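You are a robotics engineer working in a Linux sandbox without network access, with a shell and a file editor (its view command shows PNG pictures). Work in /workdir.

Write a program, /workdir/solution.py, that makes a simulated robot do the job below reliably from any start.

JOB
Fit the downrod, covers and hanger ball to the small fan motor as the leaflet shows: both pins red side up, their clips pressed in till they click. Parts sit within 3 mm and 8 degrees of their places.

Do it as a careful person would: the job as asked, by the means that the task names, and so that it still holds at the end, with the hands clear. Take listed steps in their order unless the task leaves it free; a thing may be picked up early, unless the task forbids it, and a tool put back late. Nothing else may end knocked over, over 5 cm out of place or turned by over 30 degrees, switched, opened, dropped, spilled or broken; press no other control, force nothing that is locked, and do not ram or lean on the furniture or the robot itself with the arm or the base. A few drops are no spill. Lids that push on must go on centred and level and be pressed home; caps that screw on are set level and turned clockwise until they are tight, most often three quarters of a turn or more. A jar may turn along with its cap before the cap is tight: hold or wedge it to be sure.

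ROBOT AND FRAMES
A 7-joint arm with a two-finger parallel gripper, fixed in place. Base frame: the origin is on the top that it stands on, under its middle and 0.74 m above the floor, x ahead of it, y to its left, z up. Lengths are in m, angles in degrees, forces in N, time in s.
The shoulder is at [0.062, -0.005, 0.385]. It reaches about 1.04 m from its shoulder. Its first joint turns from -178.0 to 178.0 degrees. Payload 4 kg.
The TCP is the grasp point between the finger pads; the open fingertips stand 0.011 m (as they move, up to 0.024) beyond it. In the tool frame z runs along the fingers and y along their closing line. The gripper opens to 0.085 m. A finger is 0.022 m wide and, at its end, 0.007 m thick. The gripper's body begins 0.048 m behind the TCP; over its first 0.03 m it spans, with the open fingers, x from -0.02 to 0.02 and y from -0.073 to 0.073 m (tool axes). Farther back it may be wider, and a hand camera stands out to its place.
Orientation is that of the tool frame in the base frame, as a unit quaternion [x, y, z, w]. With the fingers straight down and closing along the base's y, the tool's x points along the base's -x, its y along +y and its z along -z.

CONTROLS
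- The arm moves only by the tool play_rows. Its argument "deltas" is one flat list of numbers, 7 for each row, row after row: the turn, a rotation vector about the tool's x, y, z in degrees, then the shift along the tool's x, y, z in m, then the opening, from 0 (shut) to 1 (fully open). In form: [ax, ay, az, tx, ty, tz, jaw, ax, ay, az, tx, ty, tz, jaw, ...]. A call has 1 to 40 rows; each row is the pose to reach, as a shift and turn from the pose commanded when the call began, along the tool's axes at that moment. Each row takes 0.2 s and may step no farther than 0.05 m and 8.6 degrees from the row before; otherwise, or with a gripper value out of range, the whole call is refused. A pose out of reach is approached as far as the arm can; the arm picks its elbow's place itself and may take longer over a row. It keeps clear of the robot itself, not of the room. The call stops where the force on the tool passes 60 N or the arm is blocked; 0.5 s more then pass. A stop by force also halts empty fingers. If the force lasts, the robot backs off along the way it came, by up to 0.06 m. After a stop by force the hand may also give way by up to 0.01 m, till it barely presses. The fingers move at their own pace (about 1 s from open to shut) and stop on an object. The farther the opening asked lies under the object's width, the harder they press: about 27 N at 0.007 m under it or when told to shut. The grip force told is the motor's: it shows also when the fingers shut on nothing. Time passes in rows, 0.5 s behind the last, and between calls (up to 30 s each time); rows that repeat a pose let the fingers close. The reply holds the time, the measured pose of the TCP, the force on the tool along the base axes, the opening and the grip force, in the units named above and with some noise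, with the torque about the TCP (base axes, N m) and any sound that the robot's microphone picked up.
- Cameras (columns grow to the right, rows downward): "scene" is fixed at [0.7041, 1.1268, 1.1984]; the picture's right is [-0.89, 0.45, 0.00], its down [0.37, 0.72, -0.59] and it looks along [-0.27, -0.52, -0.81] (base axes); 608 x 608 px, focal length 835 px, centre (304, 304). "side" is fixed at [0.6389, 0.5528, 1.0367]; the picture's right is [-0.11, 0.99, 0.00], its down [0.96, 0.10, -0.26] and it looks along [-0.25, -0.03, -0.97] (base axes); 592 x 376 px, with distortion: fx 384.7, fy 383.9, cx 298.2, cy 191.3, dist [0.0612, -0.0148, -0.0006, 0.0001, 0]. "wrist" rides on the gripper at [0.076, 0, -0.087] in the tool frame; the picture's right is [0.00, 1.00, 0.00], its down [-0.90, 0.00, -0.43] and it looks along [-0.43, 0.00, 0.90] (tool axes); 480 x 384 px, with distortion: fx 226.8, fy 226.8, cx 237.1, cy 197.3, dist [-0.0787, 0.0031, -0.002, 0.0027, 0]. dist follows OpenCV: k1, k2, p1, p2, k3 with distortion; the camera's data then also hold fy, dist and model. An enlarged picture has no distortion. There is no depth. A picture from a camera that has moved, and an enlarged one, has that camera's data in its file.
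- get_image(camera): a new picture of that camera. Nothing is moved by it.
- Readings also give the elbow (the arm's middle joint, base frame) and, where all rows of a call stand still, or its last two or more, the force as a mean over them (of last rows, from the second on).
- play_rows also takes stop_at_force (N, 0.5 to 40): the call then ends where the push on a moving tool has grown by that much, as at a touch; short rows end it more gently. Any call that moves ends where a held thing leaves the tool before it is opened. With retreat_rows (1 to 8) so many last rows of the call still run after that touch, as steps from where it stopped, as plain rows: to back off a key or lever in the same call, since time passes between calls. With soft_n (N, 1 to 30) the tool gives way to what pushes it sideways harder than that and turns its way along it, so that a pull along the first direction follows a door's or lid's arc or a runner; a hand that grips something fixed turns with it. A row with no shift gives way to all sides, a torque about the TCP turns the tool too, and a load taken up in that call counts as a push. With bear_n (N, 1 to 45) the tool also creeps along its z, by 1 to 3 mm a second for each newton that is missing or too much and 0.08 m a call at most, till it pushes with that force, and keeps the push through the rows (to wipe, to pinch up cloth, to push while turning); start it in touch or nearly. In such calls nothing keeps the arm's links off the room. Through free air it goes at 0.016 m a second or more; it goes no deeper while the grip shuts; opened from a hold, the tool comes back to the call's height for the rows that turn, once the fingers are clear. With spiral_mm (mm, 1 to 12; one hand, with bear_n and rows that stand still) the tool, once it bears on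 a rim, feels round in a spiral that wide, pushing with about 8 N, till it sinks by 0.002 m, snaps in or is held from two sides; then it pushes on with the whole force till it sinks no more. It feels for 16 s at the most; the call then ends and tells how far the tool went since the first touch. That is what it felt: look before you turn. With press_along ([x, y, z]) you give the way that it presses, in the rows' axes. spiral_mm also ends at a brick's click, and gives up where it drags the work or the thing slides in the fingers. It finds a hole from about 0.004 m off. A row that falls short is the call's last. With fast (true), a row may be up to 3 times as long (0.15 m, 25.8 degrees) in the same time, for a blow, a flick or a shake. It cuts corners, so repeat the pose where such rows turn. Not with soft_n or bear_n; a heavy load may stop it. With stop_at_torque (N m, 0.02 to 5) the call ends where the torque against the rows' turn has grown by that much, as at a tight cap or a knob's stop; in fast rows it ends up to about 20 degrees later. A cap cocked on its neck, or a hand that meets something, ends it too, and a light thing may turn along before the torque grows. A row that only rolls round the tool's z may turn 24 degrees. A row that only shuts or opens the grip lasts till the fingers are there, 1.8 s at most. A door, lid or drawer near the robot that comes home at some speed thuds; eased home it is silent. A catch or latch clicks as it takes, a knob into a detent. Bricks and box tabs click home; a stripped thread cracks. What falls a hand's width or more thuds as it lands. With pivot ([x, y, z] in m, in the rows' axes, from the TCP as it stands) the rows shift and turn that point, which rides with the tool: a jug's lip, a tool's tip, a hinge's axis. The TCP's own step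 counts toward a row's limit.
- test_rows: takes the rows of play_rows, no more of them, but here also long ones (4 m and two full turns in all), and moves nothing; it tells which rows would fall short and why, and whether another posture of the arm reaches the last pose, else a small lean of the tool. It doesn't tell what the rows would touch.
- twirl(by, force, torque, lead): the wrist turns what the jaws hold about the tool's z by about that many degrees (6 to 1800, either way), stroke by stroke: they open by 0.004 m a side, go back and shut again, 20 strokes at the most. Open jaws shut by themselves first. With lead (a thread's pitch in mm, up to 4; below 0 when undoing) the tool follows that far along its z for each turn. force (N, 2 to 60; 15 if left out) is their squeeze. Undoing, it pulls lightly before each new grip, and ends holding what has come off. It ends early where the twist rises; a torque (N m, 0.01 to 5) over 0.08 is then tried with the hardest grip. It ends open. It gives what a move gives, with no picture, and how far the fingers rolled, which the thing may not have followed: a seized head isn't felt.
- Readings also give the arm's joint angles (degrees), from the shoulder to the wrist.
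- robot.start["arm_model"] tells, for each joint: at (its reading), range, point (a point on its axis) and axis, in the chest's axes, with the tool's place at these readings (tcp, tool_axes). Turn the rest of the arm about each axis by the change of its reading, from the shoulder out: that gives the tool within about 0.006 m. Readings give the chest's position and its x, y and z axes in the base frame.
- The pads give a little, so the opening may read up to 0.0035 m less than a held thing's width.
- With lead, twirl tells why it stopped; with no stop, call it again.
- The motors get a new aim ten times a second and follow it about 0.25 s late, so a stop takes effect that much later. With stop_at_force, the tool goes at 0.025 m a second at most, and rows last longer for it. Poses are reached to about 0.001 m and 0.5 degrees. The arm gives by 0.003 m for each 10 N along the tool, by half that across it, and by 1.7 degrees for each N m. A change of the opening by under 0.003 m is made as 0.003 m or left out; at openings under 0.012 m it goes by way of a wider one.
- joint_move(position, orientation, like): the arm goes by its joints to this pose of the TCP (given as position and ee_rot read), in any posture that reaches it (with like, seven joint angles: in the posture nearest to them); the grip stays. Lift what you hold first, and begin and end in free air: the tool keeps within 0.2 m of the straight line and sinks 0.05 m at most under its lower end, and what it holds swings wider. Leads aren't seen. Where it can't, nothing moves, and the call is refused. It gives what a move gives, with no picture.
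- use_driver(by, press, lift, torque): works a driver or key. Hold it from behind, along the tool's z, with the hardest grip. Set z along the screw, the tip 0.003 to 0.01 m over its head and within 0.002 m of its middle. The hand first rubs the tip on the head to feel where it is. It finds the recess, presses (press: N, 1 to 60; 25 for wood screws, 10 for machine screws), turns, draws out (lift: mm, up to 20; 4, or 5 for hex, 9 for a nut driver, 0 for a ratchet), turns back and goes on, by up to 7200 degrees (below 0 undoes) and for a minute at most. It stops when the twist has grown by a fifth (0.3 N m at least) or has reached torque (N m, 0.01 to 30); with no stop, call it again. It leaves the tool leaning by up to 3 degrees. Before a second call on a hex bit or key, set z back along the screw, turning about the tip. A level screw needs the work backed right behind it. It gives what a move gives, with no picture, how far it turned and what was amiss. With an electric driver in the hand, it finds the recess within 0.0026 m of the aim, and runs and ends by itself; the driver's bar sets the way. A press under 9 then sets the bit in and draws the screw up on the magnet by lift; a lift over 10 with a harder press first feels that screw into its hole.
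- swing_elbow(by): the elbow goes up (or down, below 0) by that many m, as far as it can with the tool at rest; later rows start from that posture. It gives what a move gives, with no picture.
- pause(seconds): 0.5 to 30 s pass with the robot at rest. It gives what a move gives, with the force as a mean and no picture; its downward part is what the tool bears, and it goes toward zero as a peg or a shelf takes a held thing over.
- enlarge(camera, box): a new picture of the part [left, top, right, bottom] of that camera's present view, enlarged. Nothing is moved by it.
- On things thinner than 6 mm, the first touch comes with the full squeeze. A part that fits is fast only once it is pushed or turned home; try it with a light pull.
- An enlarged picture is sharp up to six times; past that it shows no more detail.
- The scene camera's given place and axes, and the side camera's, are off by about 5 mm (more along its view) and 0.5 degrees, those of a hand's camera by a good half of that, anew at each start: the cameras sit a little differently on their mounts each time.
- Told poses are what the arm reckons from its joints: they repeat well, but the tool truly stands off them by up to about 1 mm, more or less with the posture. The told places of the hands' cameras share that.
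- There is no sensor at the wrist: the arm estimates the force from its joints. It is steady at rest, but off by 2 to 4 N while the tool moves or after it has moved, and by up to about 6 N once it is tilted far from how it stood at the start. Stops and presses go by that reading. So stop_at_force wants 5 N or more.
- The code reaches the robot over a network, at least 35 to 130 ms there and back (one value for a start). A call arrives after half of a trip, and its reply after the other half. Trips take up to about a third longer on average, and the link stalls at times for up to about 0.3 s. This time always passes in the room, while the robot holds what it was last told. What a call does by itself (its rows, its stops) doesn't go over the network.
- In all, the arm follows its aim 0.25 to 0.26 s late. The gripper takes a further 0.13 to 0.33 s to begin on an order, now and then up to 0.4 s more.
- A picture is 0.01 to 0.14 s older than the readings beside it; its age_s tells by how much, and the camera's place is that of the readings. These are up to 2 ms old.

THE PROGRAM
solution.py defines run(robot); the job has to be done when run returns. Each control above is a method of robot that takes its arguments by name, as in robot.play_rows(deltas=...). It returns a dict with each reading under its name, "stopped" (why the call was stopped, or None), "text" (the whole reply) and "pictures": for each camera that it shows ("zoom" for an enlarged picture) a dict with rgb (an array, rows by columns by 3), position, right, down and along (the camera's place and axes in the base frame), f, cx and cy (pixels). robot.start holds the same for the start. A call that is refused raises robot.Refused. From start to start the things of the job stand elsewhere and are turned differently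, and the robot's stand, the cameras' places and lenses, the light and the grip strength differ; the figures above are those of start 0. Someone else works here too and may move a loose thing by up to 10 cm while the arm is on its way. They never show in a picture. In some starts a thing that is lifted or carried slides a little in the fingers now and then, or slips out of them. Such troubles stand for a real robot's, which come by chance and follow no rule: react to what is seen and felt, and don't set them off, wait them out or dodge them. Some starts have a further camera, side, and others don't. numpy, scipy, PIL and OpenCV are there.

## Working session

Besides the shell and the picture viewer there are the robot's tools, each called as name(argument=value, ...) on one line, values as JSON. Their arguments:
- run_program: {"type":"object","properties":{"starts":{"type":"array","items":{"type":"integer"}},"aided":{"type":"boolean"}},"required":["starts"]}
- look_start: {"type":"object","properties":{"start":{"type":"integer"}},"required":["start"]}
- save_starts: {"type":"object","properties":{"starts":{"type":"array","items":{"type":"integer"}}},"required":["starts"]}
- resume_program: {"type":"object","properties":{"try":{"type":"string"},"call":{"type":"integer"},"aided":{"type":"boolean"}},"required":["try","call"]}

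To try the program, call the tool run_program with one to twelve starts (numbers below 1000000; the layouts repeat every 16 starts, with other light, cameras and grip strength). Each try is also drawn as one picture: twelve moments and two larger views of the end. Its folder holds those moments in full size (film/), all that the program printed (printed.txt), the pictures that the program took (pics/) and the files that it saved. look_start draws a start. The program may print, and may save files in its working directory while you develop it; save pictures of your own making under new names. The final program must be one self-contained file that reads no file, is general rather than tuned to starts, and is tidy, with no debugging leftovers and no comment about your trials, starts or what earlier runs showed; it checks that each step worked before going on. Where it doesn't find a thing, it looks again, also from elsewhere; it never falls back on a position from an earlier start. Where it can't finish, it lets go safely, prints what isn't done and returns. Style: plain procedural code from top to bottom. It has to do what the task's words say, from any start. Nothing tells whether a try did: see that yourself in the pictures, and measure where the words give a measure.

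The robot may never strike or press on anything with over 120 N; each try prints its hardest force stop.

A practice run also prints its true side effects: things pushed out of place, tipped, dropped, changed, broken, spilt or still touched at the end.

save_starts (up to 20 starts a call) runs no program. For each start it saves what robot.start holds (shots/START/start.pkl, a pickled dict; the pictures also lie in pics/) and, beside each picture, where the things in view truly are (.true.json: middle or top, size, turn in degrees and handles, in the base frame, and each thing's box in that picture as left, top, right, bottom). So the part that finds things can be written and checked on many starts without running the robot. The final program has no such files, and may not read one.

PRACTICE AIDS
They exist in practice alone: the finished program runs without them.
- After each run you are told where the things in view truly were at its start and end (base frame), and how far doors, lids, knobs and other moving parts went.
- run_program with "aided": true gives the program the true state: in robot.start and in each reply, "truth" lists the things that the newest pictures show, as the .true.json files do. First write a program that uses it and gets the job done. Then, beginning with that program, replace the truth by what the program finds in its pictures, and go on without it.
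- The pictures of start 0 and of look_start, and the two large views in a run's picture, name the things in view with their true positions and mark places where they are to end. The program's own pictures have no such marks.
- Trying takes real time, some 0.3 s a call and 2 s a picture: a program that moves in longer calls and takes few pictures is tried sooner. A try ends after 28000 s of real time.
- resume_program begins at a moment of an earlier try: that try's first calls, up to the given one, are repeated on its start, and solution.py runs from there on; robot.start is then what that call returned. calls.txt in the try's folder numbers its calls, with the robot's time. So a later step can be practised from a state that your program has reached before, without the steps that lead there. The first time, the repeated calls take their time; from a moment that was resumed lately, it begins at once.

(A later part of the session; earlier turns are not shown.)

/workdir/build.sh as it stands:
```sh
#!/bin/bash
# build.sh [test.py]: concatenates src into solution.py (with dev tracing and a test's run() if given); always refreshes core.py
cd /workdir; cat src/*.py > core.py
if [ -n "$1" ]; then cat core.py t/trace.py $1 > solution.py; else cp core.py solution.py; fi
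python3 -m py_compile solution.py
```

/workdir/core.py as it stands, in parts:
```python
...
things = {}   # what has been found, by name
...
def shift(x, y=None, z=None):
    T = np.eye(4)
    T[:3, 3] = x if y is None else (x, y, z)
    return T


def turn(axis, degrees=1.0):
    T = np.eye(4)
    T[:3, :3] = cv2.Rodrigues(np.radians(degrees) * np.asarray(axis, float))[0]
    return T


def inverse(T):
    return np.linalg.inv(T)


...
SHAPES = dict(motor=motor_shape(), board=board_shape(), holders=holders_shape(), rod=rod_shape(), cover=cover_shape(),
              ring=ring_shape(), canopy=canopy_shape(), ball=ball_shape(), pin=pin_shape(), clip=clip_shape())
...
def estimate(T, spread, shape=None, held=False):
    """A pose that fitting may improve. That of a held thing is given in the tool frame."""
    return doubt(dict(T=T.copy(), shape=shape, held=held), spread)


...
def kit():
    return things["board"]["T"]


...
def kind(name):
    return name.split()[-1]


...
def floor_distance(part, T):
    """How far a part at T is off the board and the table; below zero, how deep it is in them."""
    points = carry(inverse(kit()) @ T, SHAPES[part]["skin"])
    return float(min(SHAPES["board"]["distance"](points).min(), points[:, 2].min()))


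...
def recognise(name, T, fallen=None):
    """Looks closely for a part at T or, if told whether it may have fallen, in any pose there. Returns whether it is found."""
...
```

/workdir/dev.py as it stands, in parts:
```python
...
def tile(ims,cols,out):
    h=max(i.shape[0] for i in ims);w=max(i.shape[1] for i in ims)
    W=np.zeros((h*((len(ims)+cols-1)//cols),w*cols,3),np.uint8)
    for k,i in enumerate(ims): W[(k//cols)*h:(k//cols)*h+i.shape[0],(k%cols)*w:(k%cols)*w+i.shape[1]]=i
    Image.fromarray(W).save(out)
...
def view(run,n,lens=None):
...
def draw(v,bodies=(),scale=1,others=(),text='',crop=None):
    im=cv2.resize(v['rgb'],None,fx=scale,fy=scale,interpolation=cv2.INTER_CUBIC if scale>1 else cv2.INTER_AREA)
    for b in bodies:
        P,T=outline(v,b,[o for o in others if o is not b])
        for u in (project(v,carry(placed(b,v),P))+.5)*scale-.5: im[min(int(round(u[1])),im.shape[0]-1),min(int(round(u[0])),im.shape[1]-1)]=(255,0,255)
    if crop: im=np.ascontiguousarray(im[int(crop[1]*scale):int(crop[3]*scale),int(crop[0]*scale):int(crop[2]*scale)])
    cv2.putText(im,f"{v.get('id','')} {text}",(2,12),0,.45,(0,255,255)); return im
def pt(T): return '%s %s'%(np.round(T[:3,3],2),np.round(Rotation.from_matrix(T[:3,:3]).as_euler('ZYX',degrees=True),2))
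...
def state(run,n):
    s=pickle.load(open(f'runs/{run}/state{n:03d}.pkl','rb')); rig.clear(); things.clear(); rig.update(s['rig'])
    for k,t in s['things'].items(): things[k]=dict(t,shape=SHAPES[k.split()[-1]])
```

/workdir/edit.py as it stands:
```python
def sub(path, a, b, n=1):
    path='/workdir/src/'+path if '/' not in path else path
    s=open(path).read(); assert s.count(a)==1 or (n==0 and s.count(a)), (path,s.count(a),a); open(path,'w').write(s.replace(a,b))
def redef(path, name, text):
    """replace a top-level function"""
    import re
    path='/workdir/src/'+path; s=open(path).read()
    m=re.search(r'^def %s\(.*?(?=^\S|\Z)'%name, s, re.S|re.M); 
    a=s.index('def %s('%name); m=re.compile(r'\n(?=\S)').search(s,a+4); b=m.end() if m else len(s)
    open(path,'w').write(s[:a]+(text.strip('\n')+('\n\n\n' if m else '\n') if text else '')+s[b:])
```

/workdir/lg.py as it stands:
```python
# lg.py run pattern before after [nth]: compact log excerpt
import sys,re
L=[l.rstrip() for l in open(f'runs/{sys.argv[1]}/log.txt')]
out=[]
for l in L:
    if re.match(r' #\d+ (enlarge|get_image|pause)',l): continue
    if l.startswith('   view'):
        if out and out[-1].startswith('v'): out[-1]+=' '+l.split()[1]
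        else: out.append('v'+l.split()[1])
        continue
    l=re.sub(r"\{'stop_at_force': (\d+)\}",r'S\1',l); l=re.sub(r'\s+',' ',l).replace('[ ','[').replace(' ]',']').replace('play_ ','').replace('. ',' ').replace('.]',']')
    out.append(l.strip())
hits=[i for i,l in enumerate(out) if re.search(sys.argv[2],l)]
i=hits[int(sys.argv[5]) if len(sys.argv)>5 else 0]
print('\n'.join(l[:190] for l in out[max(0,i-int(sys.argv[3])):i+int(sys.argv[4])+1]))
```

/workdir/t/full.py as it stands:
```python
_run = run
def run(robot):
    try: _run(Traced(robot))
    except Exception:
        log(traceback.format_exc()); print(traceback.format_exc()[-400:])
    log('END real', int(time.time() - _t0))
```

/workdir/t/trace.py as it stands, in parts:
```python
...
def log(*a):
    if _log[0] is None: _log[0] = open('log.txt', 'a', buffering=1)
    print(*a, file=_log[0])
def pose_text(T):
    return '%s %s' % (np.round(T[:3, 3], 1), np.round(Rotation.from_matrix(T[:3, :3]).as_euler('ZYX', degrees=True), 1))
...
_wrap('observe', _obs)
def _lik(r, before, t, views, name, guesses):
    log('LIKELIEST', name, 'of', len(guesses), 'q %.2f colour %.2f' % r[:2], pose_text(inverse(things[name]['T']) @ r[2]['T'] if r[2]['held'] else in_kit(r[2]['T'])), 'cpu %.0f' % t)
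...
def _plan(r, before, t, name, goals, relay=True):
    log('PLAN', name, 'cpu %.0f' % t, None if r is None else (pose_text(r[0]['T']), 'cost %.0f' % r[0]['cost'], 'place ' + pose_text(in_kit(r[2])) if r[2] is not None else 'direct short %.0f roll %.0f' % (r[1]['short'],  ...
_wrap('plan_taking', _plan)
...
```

```bash
cd /workdir && python3 lg.py 016_start124 "upper clip slipped" 10 3; echo; python3 lg.py 017_start137 "lower pin slipped" 9 1 0; echo;  python3 lg.py 017_start137 "lower pin slipped" 9 1 1; echo; python3 lg.py 017_start132 "upper pin slipped" 9 1
```

```text
OBSERVE ok ['upper clip'] [] [0.87] [[0.87, 0.79], [0.0, 0.0]] drift [-0 -0.5 -0] [0 -0 0]
upper clip change [1 0 0] [2.4 0.1 0] now [-204.4 -115.1 13.9] [1.9 2 -0.4]
#528 S8 t 831.1 [-203.2 -109.8 85.4] [92 0.5 -178.1] F [0.4 0.7 0.5] w 13.2
v213 214
OBSERVE ok ['upper clip'] [] [0.8] [[0.8, 0.79], [0.0, 0.0]] drift [-0.5 -0.4 -0.3] [0 -0 0]
upper clip change [-0.2 1 -0.3] [2.6 0.7 0] now [-204.6 -114.1 13.6] [4.5 2.7 -0.2]
#532 S8 t 835.9 [-203.9 -108.4 70.5] [94.6 0 -177.2] F [0.1 -1.4 0.2] w 13.2
#533 t 837.3 [-204.1 -108.3 70.2] [94.5 0.1 -177.2] F [-1.1 -1.6 0.2] w 1.7
>> lift upper clip
#534 t 839.5 [-205.1 -108.9 104.7] [94.6 0.1 -177] F [0.4 0.4 1.2] w 0.0 STOP row 9: the held thing left the tool; th
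TROUBLE the upper clip slipped out of the fingers
>> free_hand
#535 t 842.0 [-205.5 -108.6 155.6] [94.6 0.1 -177] F [0 -0.3 -1.3] w 0.0
>> search

lower pin change [-0.8 -1.1 -0.8] [0.3 -0.4 -1.9] now [-107.8 -193.3 12.1] [-75.6 -0.4 -0.4]
#115 S8 t 172.9 [-103.9 -213.6 43.2] [-75.7 24.8 179.6] F [0.6 0.5 -0.7] w 24.5
v54 55
OBSERVE ok ['lower pin'] [] 0.86 [[0.84, 1.0], [0.88, 0.33]] drift [-0.5 -0.5 -0.3] [-0 -0 0]
lower pin change [-0.1 0 0.1] [-0.3 -0.1 2.2] now [-107.7 -193.2 12.1] [-75.8 -0.5 1.8]
#119 S8 t 177.0 [-104.1 -213.3 28.5] [-75 24.6 -178.7] F [0.4 0 -0.7] w 24.5
#120 t 178.7 [-104.5 -213.3 28.3] [-74.8 24.9 -178.4] F [-0.1 -0.1 -0.4] w 12.0
>> lift lower pin
#121 t 181.7 [-104.8 -213.3 73.9] [-74.8 24.9 -178.4] F [-0.4 0.7 -0.9] w 8.0
TROUBLE the lower pin slipped out of the fingers
>> recover lower pin

lower pin change [2 -1 -1.9] [-0.7 -0.5 -3.5] now [-39 -180.3 15.5] [-177.9 -6.7 2]
#139 S8 t 223.6 [-58.2 -179.5 51.7] [-177.2 18.2 -177.7] F [0.4 -0.7 -1.5] w 24.0
v61 62
OBSERVE ok ['lower pin'] [] 0.71 [[0.74, 0.98], [0.68, 1.0]] drift [-0.9 0.2 -0.6] [0 -0 0]
lower pin change [-0.5 -0.2 0] [0 -0.6 -1.2] now [-38.5 -180.1 15.5] [-177.9 -7.3 0.7]
#143 S8 t 228.5 [-57.5 -180.6 37.7] [-177.6 17.5 -179.1] F [0.3 0.8 -0.4] w 24.0
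#144 t 230.4 [-57.5 -180.4 37.6] [-177.6 17.7 -179.5] F [0.5 -0.2 -0.6] w 12.0
>> lift lower pin
#145 t 233.5 [-57.3 -180.3 82.5] [-177.5 17.7 -179.5] F [-0 0.3 -1.8] w 2.5 STOP row 12: the held thing left the tool; t
TROUBLE the lower pin slipped out of the fingers
>> recover lower pin

#616 S8 t 878.6 [313.6 95.7 37.6] [7.9 -43.4 169.3] F [-0.3 0 -0.5] w 22.4
#617 t 879.9 [313.4 97.1 37.7] [7.9 -43.4 169.3] F [-0.1 0.4 0.4] w 10.9
>> lift upper pin
#618 t 882.9 [314.1 96.2 82.9] [7.9 -43.4 169.3] F [-1.1 0.6 -0.7] w 10.9
v274 275
OBSERVE ok ['upper pin'] [] 0.88 [[0.88, 0.99], [0.88, 0.91]] drift [0.2 -0.9 -0.1] [0 0 0]
upper pin change [0.1 0.6 -0.2] [-0.4 -0 0.8] now [331.3 99.1 60.7] [-90 -7.7 -0.3]
>> lay_down upper pin
#622 t 886.6 [313.7 96.5 159.4] [7.7 -43 169.5] F [-1.3 -0.1 -0.5] w 2.7 STOP row 4: the held thing left the tool; th {'heard': 'thud'}
TROUBLE the upper pin slipped out of the fingers
>> recover upper pin
```

```bash
cd /workdir && (timeout 500 python3 -m t.mock 0 2 5 10 > /tmp/ma.txt 2>&1 &) ; timeout 500 python3 -m t.mock 4 7 12 13 > /tmp/mb.txt 2>&1; sleep 20; cat /tmp/ma.txt /tmp/mb.txt | cut -c1-200
```

```text
layout 0
    lower pin short   w 12 [18.61  0.   18.61] [  0.  18. 180.]
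   bad [] cpu 75
layout 2
   bad [] cpu 71
layout 5
    lower pin relay [  81.39 -155.83   16.51] [-85.   -6.6   0. ]  w 12 [11.5   0.   21.75] [  0.   0. 180.]
    upper pin relay [  84.13 -155.4    15.42] [-75.  -5.  90.]  w 14 [11.5  23.24 -0.  ] [ 0.  0. 90.]
    upper pin relay [  91.24 -151.24   16.51] [-45.   -6.6   0. ] makeshift w 11 [ 5.5  21.25 19.83] [-90. -45. 180.]
   bad [] cpu 79
layout 10
    lower pin short   w 12 [18.61  0.   18.61] [  0.  18. 180.]
   bad [] cpu 74
layout 4
    upper pin relay [  81.39 -155.83   16.51] [-85.   -6.6   0. ] makeshift w 11 [  5.5  -19.83  21.25] [ 90. -45. 180.]
   bad [] cpu 72
layout 7
    lower pin relay [  69.78 -152.18   16.51] [-130.    -6.6    0. ]  w 12 [ 0.98 -0.   21.27] [180.  12. 180.]
   bad [] cpu 69
layout 12
    lower pin relay [133.02 -70.88  16.51] [35.  -6.6  0. ]  w 12 [11.5  -0.   23.25] [180.   0. 180.]
    upper pin relay [ -70.88 -126.98   16.51] [55.  -6.6 -0. ] makeshift w 11 [  5.5  -17.14  22.73] [-90.  35. 180.]
   bad [] cpu 89
layout 13
   bad [] cpu 74
```

```bash
cd /workdir && ./build.sh t/full.py && rm -rf src_018 && cp -r src src_018
```

```text
(no output)
```

run_program(starts=[138,139,141,142,144,146,148,149,151,153,156,159])

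```text
start 138: the program ran to its end; ended at 40 s after 32 calls; force stops 0; side effects: none; picture: runs/018_start138/film.png
truly, at the start (base frame, m): short downrod middle [0.624, 0.388, 0.085], turned 70.0 degrees; cross pin middle [0.771, 0.169, 0.011], turned -86.0 degrees; coupling cover middle [0.867, 0.318, 0.053], turned -4.0 degrees; trim ring middle [0.561, -0.02, 0.014], turned 142.0 degrees; white canopy middle [0.355, 0.076, 0.035], turned 45.0 degrees; hanger ball middle [0.701, 0.451, 0.035], turned 15.0 degrees; cross pin middle [0.599, 0.072, 0.014], turned -160.0 degrees; spring clip middle [0.48, -0.006, 0.034], turned 45.0 degrees; spring clip middle [0.523, 0.037, 0.034], turned 45.0 degrees; downrod leaflet middle [0.348, 0.371, 0.133], turned 44.0 degrees
truly, at the end (base frame, m): short downrod middle [0.624, 0.388, 0.085], turned 70.0 degrees; cross pin middle [0.771, 0.169, 0.011], turned -86.0 degrees; coupling cover middle [0.867, 0.318, 0.053], turned -4.0 degrees; trim ring middle [0.561, -0.02, 0.014], turned 142.0 degrees; white canopy middle [0.355, 0.076, 0.035], turned 45.0 degrees; hanger ball middle [0.701, 0.451, 0.035], turned 15.0 degrees; cross pin middle [0.599, 0.072, 0.014], turned -160.0 degrees; spring clip middle [0.48, -0.006, 0.034], turned 45.0 degrees; spring clip middle [0.523, 0.037, 0.034], turned 45.0 degrees; small fan motor middle [0.546, 0.218, 0.066], turned 45.0 degrees; green kit board middle [0.567, 0.197, 0.017], turned 45.0 degrees; downrod leaflet middle [0.348, 0.371, 0.133], turned 44.0 degrees
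eliest(views, name, guesses, resting=fallen is not None)
                              ~~~~~~~~~^^^^^^^^^^^^^^^^^^^^^^^^^^^^^^^^^^^^^^^^^^^^^^^^^^
  File "solution.py", line 2259, in g
    r = f(*a, **k); after(r, before, time.process_time() - t, *a, **k); return r
                    ~~~~~^^^^^^^^^^^^^^^^^^^^^^^^^^^^^^^^^^^^^^^^^^^^^
TypeError: _lik() got an unexpected keyword argument 'resting'

start 139: the program ran to its end; ended at 42 s after 32 calls; force stops 0; side effects: none; picture: runs/018_start139/film.png
truly, at the start (base frame, m): short downrod middle [0.217, 0.615, 0.085], turned 115.0 degrees; cross pin middle [0.45, 0.42, 0.014], turned 179.0 degrees; coupling cover middle [0.383, 0.773, 0.053], turned -88.0 degrees; trim ring middle [0.468, 0.322, 0.014], turned -14.0 degrees; white canopy middle [0.275, 0.238, 0.035], turned -142.0 degrees; hanger ball middle [0.227, 0.715, 0.035], turned 60.0 degrees; cross pin middle [0.467, 0.536, 0.013], turned -23.0 degrees; small fan motor middle [0.282, 0.44, 0.066], turned 90.0 degrees; green kit board middle [0.312, 0.44, 0.017], turned 90.0 degrees
truly, at the end (base frame, m): short downrod middle [0.217, 0.615, 0.085], turned 115.0 degrees; cross pin middle [0.45, 0.42, 0.014], turned 179.0 degrees; coupling cover middle [0.383, 0.773, 0.053], turned -88.0 degrees; trim ring middle [0.468, 0.322, 0.014], turned -14.0 degrees; white canopy middle [0.275, 0.238, 0.035], turned -142.0 degrees; hanger ball middle [0.227, 0.715, 0.035], turned 60.0 degrees; cross pin middle [0.467, 0.536, 0.013], turned -23.0 degrees; small fan motor middle [0.282, 0.44, 0.066], turned 90.0 degrees; green kit board middle [0.312, 0.44, 0.017], turned 90.0 degrees; downrod leaflet middle [-0.002, 0.464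, 0.133], turned 83.0 degrees
eliest(views, name, guesses, resting=fallen is not None)
                              ~~~~~~~~~^^^^^^^^^^^^^^^^^^^^^^^^^^^^^^^^^^^^^^^^^^^^^^^^^^
  File "solution.py", line 2259, in g
    r = f(*a, **k); after(r, before, time.process_time() - t, *a, **k); return r
                    ~~~~~^^^^^^^^^^^^^^^^^^^^^^^^^^^^^^^^^^^^^^^^^^^^^
TypeError: _lik() got an unexpected keyword argument 'resting'

start 141: the program ran to its end; ended at 43 s after 32 calls; force stops 0; side effects: none; picture: runs/018_start141/film.png
truly, at the start (base frame, m): short downrod middle [0.588, 0.352, 0.085], turned 70.0 degrees; cross pin middle [0.648, 0.09, 0.014], turned -49.0 degrees; coupling cover middle [0.813, 0.324, 0.053], turned 55.0 degrees; trim ring middle [0.566, 0.014, 0.014], turned 125.0 degrees; white canopy middle [0.344, 0.073, 0.035], turned -137.0 degrees; hanger ball middle [0.666, 0.416, 0.035], turned 15.0 degrees; cross pin middle [0.641, 0.319, 0.014], turned 101.0 degrees; spring clip middle [0.445, -0.041, 0.034], turned 45.0 degrees; spring clip middle [0.487, 0.001, 0.034], turned 45.0 degrees; small fan motor middle [0.51, 0.183, 0.066], turned 45.0 degrees; green kit board middle [0.532, 0.161, 0.017], turned 45.0 degrees
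truly, at the end (base frame, m): short downrod middle [0.588, 0.352, 0.085], turned 70.0 degrees; cross pin middle [0.648, 0.09, 0.014], turned -49.0 degrees; coupling cover middle [0.813, 0.324, 0.053], turned 55.0 degrees; trim ring middle [0.566, 0.014, 0.014], turned 125.0 degrees; white canopy middle [0.344, 0.073, 0.035], turned -137.0 degrees; hanger ball middle [0.666, 0.416, 0.035], turned 15.0 degrees; cross pin middle [0.641, 0.319, 0.014], turned 101.0 degrees; spring clip middle [0.445, -0.041, 0.034], turned 45.0 degrees; spring clip middle [0.487, 0.001, 0.034], turned 45.0 degrees; small fan motor middle [0.51, 0.183, 0.066], turned 45.0 degrees; green kit board middle [0.532, 0.161, 0.017], turned 45.0 degrees; downrod leaflet middle [0.334, 0.41, 0.133], turned 47.0 degrees
eliest(views, name, guesses, resting=fallen is not None)
                              ~~~~~~~~~^^^^^^^^^^^^^^^^^^^^^^^^^^^^^^^^^^^^^^^^^^^^^^^^^^
  File "solution.py", line 2259, in g
    r = f(*a, **k); after(r, before, time.process_time() - t, *a, **k); return r
                    ~~~~~^^^^^^^^^^^^^^^^^^^^^^^^^^^^^^^^^^^^^^^^^^^^^
TypeError: _lik() got an unexpected keyword argument 'resting'

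start 142: the program ran to its end; ended at 42 s after 32 calls; force stops 0; side effects: none; picture: runs/018_start142/film.png
truly, at the start (base frame, m): short downrod middle [0.615, -0.217, 0.085], turned 25.0 degrees; cross pin middle [0.703, -0.476, 0.01], turned 137.0 degrees; coupling cover middle [0.737, -0.385, 0.053], turned -76.0 degrees; trim ring middle [0.234, -0.46, 0.014], turned -5.0 degrees; white canopy middle [0.234, -0.239, 0.035], turned 98.0 degrees; hanger ball middle [0.715, -0.227, 0.035], turned -30.0 degrees; cross pin middle [0.516, -0.415, 0.014], turned -2.0 degrees; spring clip middle [0.235, -0.394, 0.034], turned 0.0 degrees; spring clip middle [0.295, -0.394, 0.034], turned 0.0 degrees; small fan motor middle [0.44, -0.282, 0.066], turned 0.0 degrees; green kit board middle [0.44, -0.312, 0.017], turned 0.0 degrees; downrod leaflet middle [0.469, -0.011, 0.133], turned -3.0 degrees
truly, at the end (base frame, m): short downrod middle [0.615, -0.217, 0.085], turned 25.0 degrees; cross pin middle [0.703, -0.476, 0.01], turned 137.0 degrees; coupling cover middle [0.737, -0.385, 0.053], turned -76.0 degrees; trim ring middle [0.234, -0.46, 0.014], turned -5.0 degrees; white canopy middle [0.234, -0.239, 0.035], turned 98.0 degrees; hanger ball middle [0.715, -0.227, 0.035], turned -30.0 degrees; cross pin middle [0.516, -0.415, 0.014], turned -2.0 degrees; spring clip middle [0.235, -0.394, 0.034], turned 0.0 degrees; spring clip middle [0.295, -0.394, 0.034], turned 0.0 degrees; small fan motor middle [0.44, -0.282, 0.066], turned 0.0 degrees; green kit board middle [0.44, -0.312, 0.017], turned 0.0 degrees; downrod leaflet middle [0.469, -0.011, 0.133], turned -3.0 degrees
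eliest(views, name, guesses, resting=fallen is not None)
                              ~~~~~~~~~^^^^^^^^^^^^^^^^^^^^^^^^^^^^^^^^^^^^^^^^^^^^^^^^^^
  File "solution.py", line 2259, in g
    r = f(*a, **k); after(r, before, time.process_time() - t, *a, **k); return r
                    ~~~~~^^^^^^^^^^^^^^^^^^^^^^^^^^^^^^^^^^^^^^^^^^^^^
TypeError: _lik() got an unexpected keyword argument 'resting'

start 144: the program ran to its end; ended at 51 s after 36 calls; force stops 0; side effects: none; picture: runs/018_start144/film.png
truly, at the start (base frame, m): short downrod middle [0.217, 0.665, 0.085], turned 115.0 degrees; cross pin middle [0.151, 0.723, 0.012], turned -53.0 degrees; coupling cover middle [0.302, 0.675, 0.053], turned 2.0 degrees; trim ring middle [0.382, 0.227, 0.014], turned -148.0 degrees; white canopy middle [0.219, 0.284, 0.035], turned -157.0 degrees; hanger ball middle [0.227, 0.765, 0.035], turned 60.0 degrees; cross pin middle [0.487, 0.557, 0.01], turned 171.0 degrees; downrod leaflet middle [0.002, 0.454, 0.133], turned 88.0 degrees
truly, at the end (base frame, m): short downrod middle [0.217, 0.665, 0.085], turned 115.0 degrees; cross pin middle [0.151, 0.723, 0.012], turned -53.0 degrees; coupling cover middle [0.302, 0.675, 0.053], turned 2.0 degrees; trim ring middle [0.382, 0.227, 0.014], turned -148.0 degrees; white canopy middle [0.219, 0.284, 0.035], turned -157.0 degrees; hanger ball middle [0.227, 0.765, 0.035], turned 60.0 degrees; cross pin middle [0.487, 0.557, 0.01], turned 171.0 degrees; small fan motor middle [0.282, 0.49, 0.066], turned 90.0 degrees; green kit board middle [0.312, 0.49, 0.017], turned 90.0 degrees
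eliest(views, name, guesses, resting=fallen is not None)
                              ~~~~~~~~~^^^^^^^^^^^^^^^^^^^^^^^^^^^^^^^^^^^^^^^^^^^^^^^^^^
  File "solution.py", line 2259, in g
    r = f(*a, **k); after(r, before, time.process_time() - t, *a, **k); return r
                    ~~~~~^^^^^^^^^^^^^^^^^^^^^^^^^^^^^^^^^^^^^^^^^^^^^
TypeError: _lik() got an unexpected keyword argument 'resting'

start 146: the program ran to its end; ended at 43 s after 32 calls; force stops 0; side effects: none; picture: runs/018_start146/film.png
truly, at the start (base frame, m): short downrod middle [0.385, -0.183, 0.085], turned -155.0 degrees; cross pin middle [0.222, -0.157, 0.014], turned -80.0 degrees; coupling cover middle [0.367, 0.004, 0.053], turned -107.0 degrees; trim ring middle [0.884, 0.056, 0.014], turned 13.0 degrees; white canopy middle [0.782, -0.199, 0.035], turned -85.0 degrees; hanger ball middle [0.285, -0.173, 0.035], turned 150.0 degrees; cross pin middle [0.629, 0.037, 0.014], turned -99.0 degrees; spring clip middle [0.704, -0.006, 0.034], turned -180.0 degrees; downrod leaflet middle [0.59, -0.391, 0.133], turned 178.0 degrees; small fan motor middle [0.56, -0.118, 0.066], turned 180.0 degrees; green kit board middle [0.56, -0.088, 0.017], turned 180.0 degrees
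truly, at the end (base frame, m): short downrod middle [0.385, -0.183, 0.085], turned -155.0 degrees; cross pin middle [0.222, -0.157, 0.014], turned -80.0 degrees; coupling cover middle [0.367, 0.004, 0.053], turned -107.0 degrees; trim ring middle [0.884, 0.056, 0.014], turned 13.0 degrees; white canopy middle [0.782, -0.199, 0.035], turned -85.0 degrees; hanger ball middle [0.285, -0.173, 0.035], turned 150.0 degrees; cross pin middle [0.629, 0.037, 0.014], turned -99.0 degrees; spring clip middle [0.704, -0.006, 0.034], turned -180.0 degrees; small fan motor middle [0.56, -0.118, 0.066], turned 180.0 degrees; green kit board middle [0.56, -0.088, 0.017], turned 180.0 degrees
eliest(views, name, guesses, resting=fallen is not None)
                              ~~~~~~~~~^^^^^^^^^^^^^^^^^^^^^^^^^^^^^^^^^^^^^^^^^^^^^^^^^^
  File "solution.py", line 2259, in g
    r = f(*a, **k); after(r, before, time.process_time() - t, *a, **k); return r
                    ~~~~~^^^^^^^^^^^^^^^^^^^^^^^^^^^^^^^^^^^^^^^^^^^^^
TypeError: _lik() got an unexpected keyword argument 'resting'

start 148: the program ran to its end; ended at 41 s after 32 calls; force stops 0; side effects: none; picture: runs/018_start148/film.png
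truly, at the start (base frame, m): short downrod middle [0.588, 0.352, 0.085], turned 70.0 degrees; cross pin middle [0.663, 0.5, 0.014], turned -45.0 degrees; coupling cover middle [0.776, 0.198, 0.053], turned -172.0 degrees; trim ring middle [0.542, -0.068, 0.012], turned -85.0 degrees; white canopy middle [0.332, -0.085, 0.035], turned 135.0 degrees; hanger ball middle [0.666, 0.416, 0.035], turned 15.0 degrees; cross pin middle [0.704, 0.112, 0.013], turned 158.0 degrees; downrod leaflet middle [0.305, 0.38, 0.133], turned 49.0 degrees; small fan motor middle [0.51, 0.183, 0.066], turned 45.0 degrees; green kit board middle [0.532, 0.161, 0.017], turned 45.0 degrees
truly, at the end (base frame, m): short downrod middle [0.588, 0.352, 0.085], turned 70.0 degrees; cross pin middle [0.663, 0.5, 0.014], turned -45.0 degrees; coupling cover middle [0.776, 0.198, 0.053], turned -172.0 degrees; trim ring middle [0.542, -0.068, 0.012], turned -85.0 degrees; white canopy middle [0.332, -0.085, 0.035], turned 135.0 degrees; hanger ball middle [0.666, 0.416, 0.035], turned 15.0 degrees; cross pin middle [0.704, 0.112, 0.013], turned 158.0 degrees; small fan motor middle [0.51, 0.183, 0.066], turned 45.0 degrees; green kit board middle [0.532, 0.161, 0.017], turned 45.0 degrees
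eliest(views, name, guesses, resting=fallen is not None)
                              ~~~~~~~~~^^^^^^^^^^^^^^^^^^^^^^^^^^^^^^^^^^^^^^^^^^^^^^^^^^
  File "solution.py", line 2259, in g
    r = f(*a, **k); after(r, before, time.process_time() - t, *a, **k); return r
                    ~~~~~^^^^^^^^^^^^^^^^^^^^^^^^^^^^^^^^^^^^^^^^^^^^^
TypeError: _lik() got an unexpected keyword argument 'resting'

start 149: the program ran to its end; ended at 41 s after 32 calls; force stops 0; side effects: none; picture: runs/018_start149/film.png
truly, at the start (base frame, m): short downrod middle [0.588, 0.282, 0.085], turned 70.0 degrees; cross pin middle [0.589, 0.347, 0.014], turned 33.0 degrees; coupling cover middle [0.824, 0.292, 0.053], turned 8.0 degrees; trim ring middle [0.232, -0.176, 0.005], turned 54.0 degrees; white canopy middle [0.303, -0.006, 0.035], turned -169.0 degrees; hanger ball middle [0.666, 0.345, 0.035], turned 15.0 degrees; cross pin middle [0.765, 0.092, 0.011], turned 10.0 degrees; downrod leaflet middle [0.333, 0.325, 0.133], turned 49.0 degrees
truly, at the end (base frame, m): short downrod middle [0.588, 0.282, 0.085], turned 70.0 degrees; cross pin middle [0.589, 0.347, 0.014], turned 33.0 degrees; coupling cover middle [0.824, 0.292, 0.053], turned 8.0 degrees; trim ring middle [0.232, -0.176, 0.005], turned 54.0 degrees; white canopy middle [0.303, -0.006, 0.035], turned -169.0 degrees; hanger ball middle [0.666, 0.345, 0.035], turned 15.0 degrees; cross pin middle [0.765, 0.092, 0.011], turned 10.0 degrees; small fan motor middle [0.511, 0.112, 0.066], turned 45.0 degrees; green kit board middle [0.532, 0.091, 0.017], turned 45.0 degrees; downrod leaflet middle [0.333, 0.325, 0.133], turned 49.0 degrees
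eliest(views, name, guesses, resting=fallen is not None)
                              ~~~~~~~~~^^^^^^^^^^^^^^^^^^^^^^^^^^^^^^^^^^^^^^^^^^^^^^^^^^
  File "solution.py", line 2259, in g
    r = f(*a, **k); after(r, before, time.process_time() - t, *a, **k); return r
                    ~~~~~^^^^^^^^^^^^^^^^^^^^^^^^^^^^^^^^^^^^^^^^^^^^^
TypeError: _lik() got an unexpected keyword argument 'resting'

start 151: the program ran to its end; ended at 43 s after 32 calls; force stops 0; side effects: none; picture: runs/018_start151/film.png
truly, at the start (base frame, m): short downrod middle [0.217, 0.615, 0.085], turned 115.0 degrees; cross pin middle [0.278, 0.588, 0.014], turned -106.0 degrees; coupling cover middle [0.469, 0.771, 0.051], turned 128.0 degrees; trim ring middle [0.481, 0.341, 0.012], turned -15.0 degrees; white canopy middle [0.318, 0.097, 0.035], turned -140.0 degrees; hanger ball middle [0.227, 0.715, 0.035], turned 60.0 degrees; cross pin middle [0.369, 0.649, 0.014], turned -32.0 degrees; spring clip middle [0.394, 0.236, 0.034], turned 90.0 degrees; spring clip middle [0.394, 0.296, 0.034], turned 90.0 degrees; small fan motor middle [0.282, 0.44, 0.066], turned 90.0 degrees; green kit board middle [0.312, 0.44, 0.017], turned 90.0 degrees; downrod leaflet middle [0.006, 0.464, 0.133], turned 85.0 degrees
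truly, at the end (base frame, m): short downrod middle [0.217, 0.615, 0.085], turned 115.0 degrees; cross pin middle [0.278, 0.588, 0.014], turned -106.0 degrees; coupling cover middle [0.469, 0.771, 0.051], turned 128.0 degrees; trim ring middle [0.481, 0.341, 0.012], turned -15.0 degrees; white canopy middle [0.318, 0.097, 0.035], turned -140.0 degrees; hanger ball middle [0.227, 0.715, 0.035], turned 60.0 degrees; cross pin middle [0.369, 0.649, 0.014], turned -32.0 degrees; spring clip middle [0.394, 0.236, 0.034], turned 90.0 degrees; spring clip middle [0.394, 0.296, 0.034], turned 90.0 degrees; small fan motor middle [0.282, 0.44, 0.066], turned 90.0 degrees; green kit board middle [0.312, 0.44, 0.017], turned 90.0 degrees; downrod leaflet middle [0.006, 0.464, 0.133], turned 85.0 degrees
eliest(views, name, guesses, resting=fallen is not None)
                              ~~~~~~~~~^^^^^^^^^^^^^^^^^^^^^^^^^^^^^^^^^^^^^^^^^^^^^^^^^^
  File "solution.py", line 2259, in g
    r = f(*a, **k); after(r, before, time.process_time() - t, *a, **k); return r
                    ~~~~~^^^^^^^^^^^^^^^^^^^^^^^^^^^^^^^^^^^^^^^^^^^^^
TypeError: _lik() got an unexpected keyword argument 'resting'

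start 153: the program ran to its end; ended at 41 s after 32 calls; force stops 0; side effects: none; picture: runs/018_start153/film.png
truly, at the start (base frame, m): short downrod middle [0.588, 0.352, 0.085], turned 70.0 degrees; cross pin middle [0.622, 0.039, 0.014], turned -137.0 degrees; coupling cover middle [0.825, 0.349, 0.053], turned 66.0 degrees; trim ring middle [0.499, -0.078, 0.014], turned 12.0 degrees; white canopy middle [0.339, 0.073, 0.035], turned -35.0 degrees; hanger ball middle [0.666, 0.416, 0.035], turned 15.0 degrees; cross pin middle [0.556, -0.021, 0.012], turned -31.0 degrees; downrod leaflet middle [0.32, 0.391, 0.133], turned 34.0 degrees; small fan motor middle [0.51, 0.183, 0.066], turned 45.0 degrees; green kit board middle [0.532, 0.161, 0.017], turned 45.0 degrees
truly, at the end (base frame, m): short downrod middle [0.588, 0.352, 0.085], turned 70.0 degrees; cross pin middle [0.622, 0.039, 0.014], turned -137.0 degrees; coupling cover middle [0.825, 0.349, 0.053], turned 66.0 degrees; trim ring middle [0.499, -0.078, 0.014], turned 12.0 degrees; white canopy middle [0.339, 0.073, 0.035], turned -35.0 degrees; hanger ball middle [0.666, 0.416, 0.035], turned 15.0 degrees; cross pin middle [0.556, -0.021, 0.012], turned -31.0 degrees; small fan motor middle [0.51, 0.183, 0.066], turned 45.0 degrees; green kit board middle [0.532, 0.161, 0.017], turned 45.0 degrees; downrod leaflet middle [0.32, 0.391, 0.133], turned 34.0 degrees
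eliest(views, name, guesses, resting=fallen is not None)
                              ~~~~~~~~~^^^^^^^^^^^^^^^^^^^^^^^^^^^^^^^^^^^^^^^^^^^^^^^^^^
  File "solution.py", line 2259, in g
    r = f(*a, **k); after(r, before, time.process_time() - t, *a, **k); return r
                    ~~~~~^^^^^^^^^^^^^^^^^^^^^^^^^^^^^^^^^^^^^^^^^^^^^
TypeError: _lik() got an unexpected keyword argument 'resting'

start 156: the program ran to its end; ended at 43 s after 32 calls; force stops 0; side effects: none; picture: runs/018_start156/film.png
truly, at the start (base frame, m): short downrod middle [0.402, 0.143, 0.085], turned -110.0 degrees; cross pin middle [0.404, 0.088, 0.014], turned -35.0 degrees; coupling cover middle [0.269, 0.34, 0.053], turned 136.0 degrees; trim ring middle [0.33, 0.441, 0.012], turned 18.0 degrees; white canopy middle [0.658, 0.407, 0.035], turned 48.0 degrees; hanger ball middle [0.324, 0.079, 0.035], turned -165.0 degrees; cross pin middle [0.423, 0.448, 0.014], turned -139.0 degrees; spring clip middle [0.545, 0.536, 0.034], turned -135.0 degrees; spring clip middle [0.503, 0.494, 0.034], turned -135.0 degrees; small fan motor middle [0.479, 0.312, 0.066], turned -135.0 degrees; green kit board middle [0.458, 0.334, 0.017], turned -135.0 degrees; downrod leaflet middle [0.653, 0.105, 0.133], turned -130.0 degrees
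truly, at the end (base frame, m): short downrod middle [0.402, 0.143, 0.085], turned -110.0 degrees; cross pin middle [0.404, 0.088, 0.014], turned -35.0 degrees; coupling cover middle [0.269, 0.34, 0.053], turned 136.0 degrees; trim ring middle [0.33, 0.441, 0.012], turned 18.0 degrees; white canopy middle [0.658, 0.407, 0.035], turned 48.0 degrees; hanger ball middle [0.324, 0.079, 0.035], turned -165.0 degrees; cross pin middle [0.423, 0.448, 0.014], turned -139.0 degrees; spring clip middle [0.545, 0.536, 0.034], turned -135.0 degrees; spring clip middle [0.503, 0.494, 0.034], turned -135.0 degrees; small fan motor middle [0.479, 0.312, 0.066], turned -135.0 degrees; green kit board middle [0.458, 0.334, 0.017], turned -135.0 degrees; downrod leaflet middle [0.653, 0.105, 0.133], turned -130.0 degrees
eliest(views, name, guesses, resting=fallen is not None)
                              ~~~~~~~~~^^^^^^^^^^^^^^^^^^^^^^^^^^^^^^^^^^^^^^^^^^^^^^^^^^
  File "solution.py", line 2259, in g
    r = f(*a, **k); after(r, before, time.process_time() - t, *a, **k); return r
                    ~~~~~^^^^^^^^^^^^^^^^^^^^^^^^^^^^^^^^^^^^^^^^^^^^^
TypeError: _lik() got an unexpected keyword argument 'resting'

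start 159: the program ran to its end; ended at 40 s after 32 calls; force stops 0; side effects: none; picture: runs/018_start159/film.png
truly, at the start (base frame, m): short downrod middle [0.217, 0.615, 0.085], turned 115.0 degrees; cross pin middle [0.479, 0.691, 0.01], turned 155.0 degrees; coupling cover middle [0.455, 0.435, 0.053], turned 102.0 degrees; trim ring middle [0.237, 0.222, 0.014], turned 110.0 degrees; white canopy middle [0.278, 0.088, 0.035], turned 89.0 degrees; hanger ball middle [0.227, 0.715, 0.035], turned 60.0 degrees; cross pin middle [0.39, 0.697, 0.014], turned 2.0 degrees; spring clip middle [0.394, 0.236, 0.034], turned 90.0 degrees; spring clip middle [0.394, 0.296, 0.034], turned 90.0 degrees; downrod leaflet middle [0.02, 0.475, 0.133], turned 93.0 degrees; small fan motor middle [0.282, 0.44, 0.066], turned 90.0 degrees; green kit board middle [0.312, 0.44, 0.017], turned 90.0 degrees
truly, at the end (base frame, m): short downrod middle [0.217, 0.615, 0.085], turned 115.0 degrees; cross pin middle [0.479, 0.691, 0.01], turned 155.0 degrees; coupling cover middle [0.455, 0.435, 0.053], turned 102.0 degrees; trim ring middle [0.237, 0.222, 0.014], turned 110.0 degrees; white canopy middle [0.278, 0.088, 0.035], turned 89.0 degrees; hanger ball middle [0.227, 0.715, 0.035], turned 60.0 degrees; cross pin middle [0.39, 0.697, 0.014], turned 2.0 degrees; spring clip middle [0.394, 0.236, 0.034], turned 90.0 degrees; spring clip middle [0.394, 0.296, 0.034], turned 90.0 degrees; small fan motor middle [0.282, 0.44, 0.066], turned 90.0 degrees; green kit board middle [0.312, 0.44, 0.017], turned 90.0 degrees; downrod leaflet middle [0.02, 0.475, 0.133], turned 93.0 degrees
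eliest(views, name, guesses, resting=fallen is not None)
                              ~~~~~~~~~^^^^^^^^^^^^^^^^^^^^^^^^^^^^^^^^^^^^^^^^^^^^^^^^^^
  File "solution.py", line 2259, in g
    r = f(*a, **k); after(r, before, time.process_time() - t, *a, **k); return r
                    ~~~~~^^^^^^^^^^^^^^^^^^^^^^^^^^^^^^^^^^^^^^^^^^^^^
TypeError: _lik() got an unexpected keyword argument 'resting'
```

```bash
cd /workdir && python3 - <<'EOF'
from edit import *
sub('t/trace.py','''        r = f(*a, **k); after(r, before, time.process_time() - t, *a, **k); return r''','''        r = f(*a, **k)
        try: after(r, before, time.process_time() - t, *a, **k)
        except Exception as e: log('trace hook failed', name, repr(e))
        return r''')
sub('t/trace.py','def _lik(r, before, t, views, name, guesses):','def _lik(r, before, t, views, name, guesses, resting=False):')
sub('t/trace.py',"(pose_text(r[0]['T']), 'cost %.0f' % r[0]['cost'],","(pose_text(r[0]['T']), 'w %.0f cost %.0f' % (r[0]['width'], r[0]['cost']),")
EOF
./build.sh t/full.py && rm -rf runs/018_* && python3 -m pyflakes solution.py 2>/dev/null | head
cat > t/smoke.py <<'EOF'
# offline smoke test of the recognition path on stored views, with the traced build
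import sys; sys.argv=['x']
from dev import *
import core,glob
run='017_start133'
state(run,424)
L=open(f'runs/{run}/log.txt').read().split('\n')
import re
for i,l in enumerate(L):
    if l.startswith('RECOGNISE') and 'pin' in l:
        ids=[int(x.split()[1]) for x in L[i-8:i] if x.startswith('   view')][-2:]
        vs=[view(run,n) for n in ids]; vs[1]['drift']=vs[0]['drift']
        things.clear()
        for k,(T,h) in vs[0]['things'].items(): things[k]=estimate(T,[1]*6,SHAPES[kind(k)],h)
        core.both_cameras=lambda *a: vs
        name=' '.join(l.split()[1:3]); nums=[float(x) for x in re.findall(r'-?\d+\.\d*',l)][:6]
        T=shift(nums[:3]); T[:3,:3]=Rotation.from_euler('ZYX',nums[3:],degrees=True).as_matrix()
        r=core.recognise(name,kit()@T,'True' in l.split()[4])
        print(ids,l[:90],'->',r,pt(inverse(kit())@things[name]['T']) if r else '', things[name].get('quality') if r else '')
EOF
python3 -m t.smoke
```

```text
[18, 19] RECOGNISE lower pin True False [240.5 108.7  16.5] [-8.9 -6.6 -0. ] cpu 2 -> True [237.68 106.66  19.78] [-9.33  2.69  1.16] 0.8124951980823083
[20, 21] RECOGNISE upper pin True False [240.5 108.7  16.5] [-8.9 -6.6 -0. ] cpu 3 -> True [237.76 106.77  19.49] [-9.46  2.18  1.09] 0.8078989208129634
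[53, 54] RECOGNISE lower pin True True [  81.9 -155.9   16.2] [-85.1  -6.6   0.1] cpu 3 -> True [  82.36 -155.86   16.48] [-85.19  -6.7    0.59] 0.9167711937215197
[187, 188] RECOGNISE upper pin True True [ 182.7 -196.8   16.5] [-20.9  -6.6 -90. ] cpu 6 -> True [ 180.42 -203.11    7.35] [-33.48  10.45 -88.68] 0.9093177974786361
```

```bash
cd /workdir && cat > t/dbg4.py <<'EOF'
from dev import *
import core
run='017_start133'
state(run,424)
vs=[view(run,n) for n in (18,19)]; vs[1]['drift']=vs[0]['drift']
things.clear()
for k,(T,h) in vs[0]['things'].items(): things[k]=estimate(T,[1]*6,SHAPES[kind(k)],h)
core.both_cameras=lambda *a: vs
_bf=core.best_fit
def bf(views,bodies,free,others,s):
    T0=bodies[0]['T']; q,f=_bf(views,bodies,free,others,s); print(pt(inverse(kit())@T0),'->',pt(inverse(kit())@f[0][1]),'%.2f'%q,'fd %.1f'%floor_distance('pin',f[0][1]),'drift',pt(f[1][1]),'lens',pt(inverse(vs[1]['lens']['T'])@f[2][1])); return q,f
core.best_fit=bf
T=kit()@shift(240.5,108.7,16.5)@turn(Z,-8.9)@turn(Y,-6.6)
print(core.recognise('lower pin',T,False))
b=things['lower pin']; g=estimate(kit()@shift(236.9,107.7,16.5)@turn(Z,-12)@turn(Y,-6.6),[1]*6,SHAPES['pin'])
tile([draw(v,[x],1) for x in (b,g) for v in vs],2,'v/a.png')
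EOF
rm -f v/a.png; python3 -m t.dbg4
```

```text
[238.84 109.5   16.44] [-8.93  2.34 -0.01] -> [238.33 108.44  15.15] [-11.79  -4.17  -0.66] 0.76 fd -0.9 drift [ 0.06 -0.01 -0.38] [ 0.02 -0.02  0.02] lens [5.79 0.14 4.45] [-0.3  -0.3  -0.12]
[238.67 110.44  16.51] [-8.93 -6.6  -0.01] -> [238.48 108.39  15.41] [-12.06  -6.    -0.67] 0.76 fd -0.7 drift [ 0.01 -0.09 -0.11] [-0.01 -0.    0.02] lens [4.42 0.53 3.88] [ 0.3  -0.15  0.04]
[238.71 108.16  17.85] [-8.93 10.29 -0.01] -> [237.68 106.66  19.78] [-9.33  2.69  1.16] 0.81 fd 3.2 drift [ 0.03 -0.1  -0.02] [0.01 0.01 0.01] lens [ 5.15  1.13 -0.45] [-0.12 -0.21  0.08]
[238.47 109.59  20.5 ] [ -8.92 -12.56  -0.01] -> [238.44 107.08  18.36] [-8.26 -8.07 -1.52] 0.70 fd 0.9 drift [-0.06 -0.17 -0.07] [ 0.   -0.    0.02] lens [ 4.42  0.55 -9.9 ] [-0.   -0.21  0.13]
[238.39 113.95   7.32] [-8.93 -6.6  -0.01] -> [238.36 111.86   5.71] [-11.53  -4.29  -0.88] 0.92 fd -10.4 drift [-0.01 -0.07 -0.12] [-0.   -0.    0.02] lens [5.46 1.45 0.81] [ 0.16 -0.08 -0.07]
True
```

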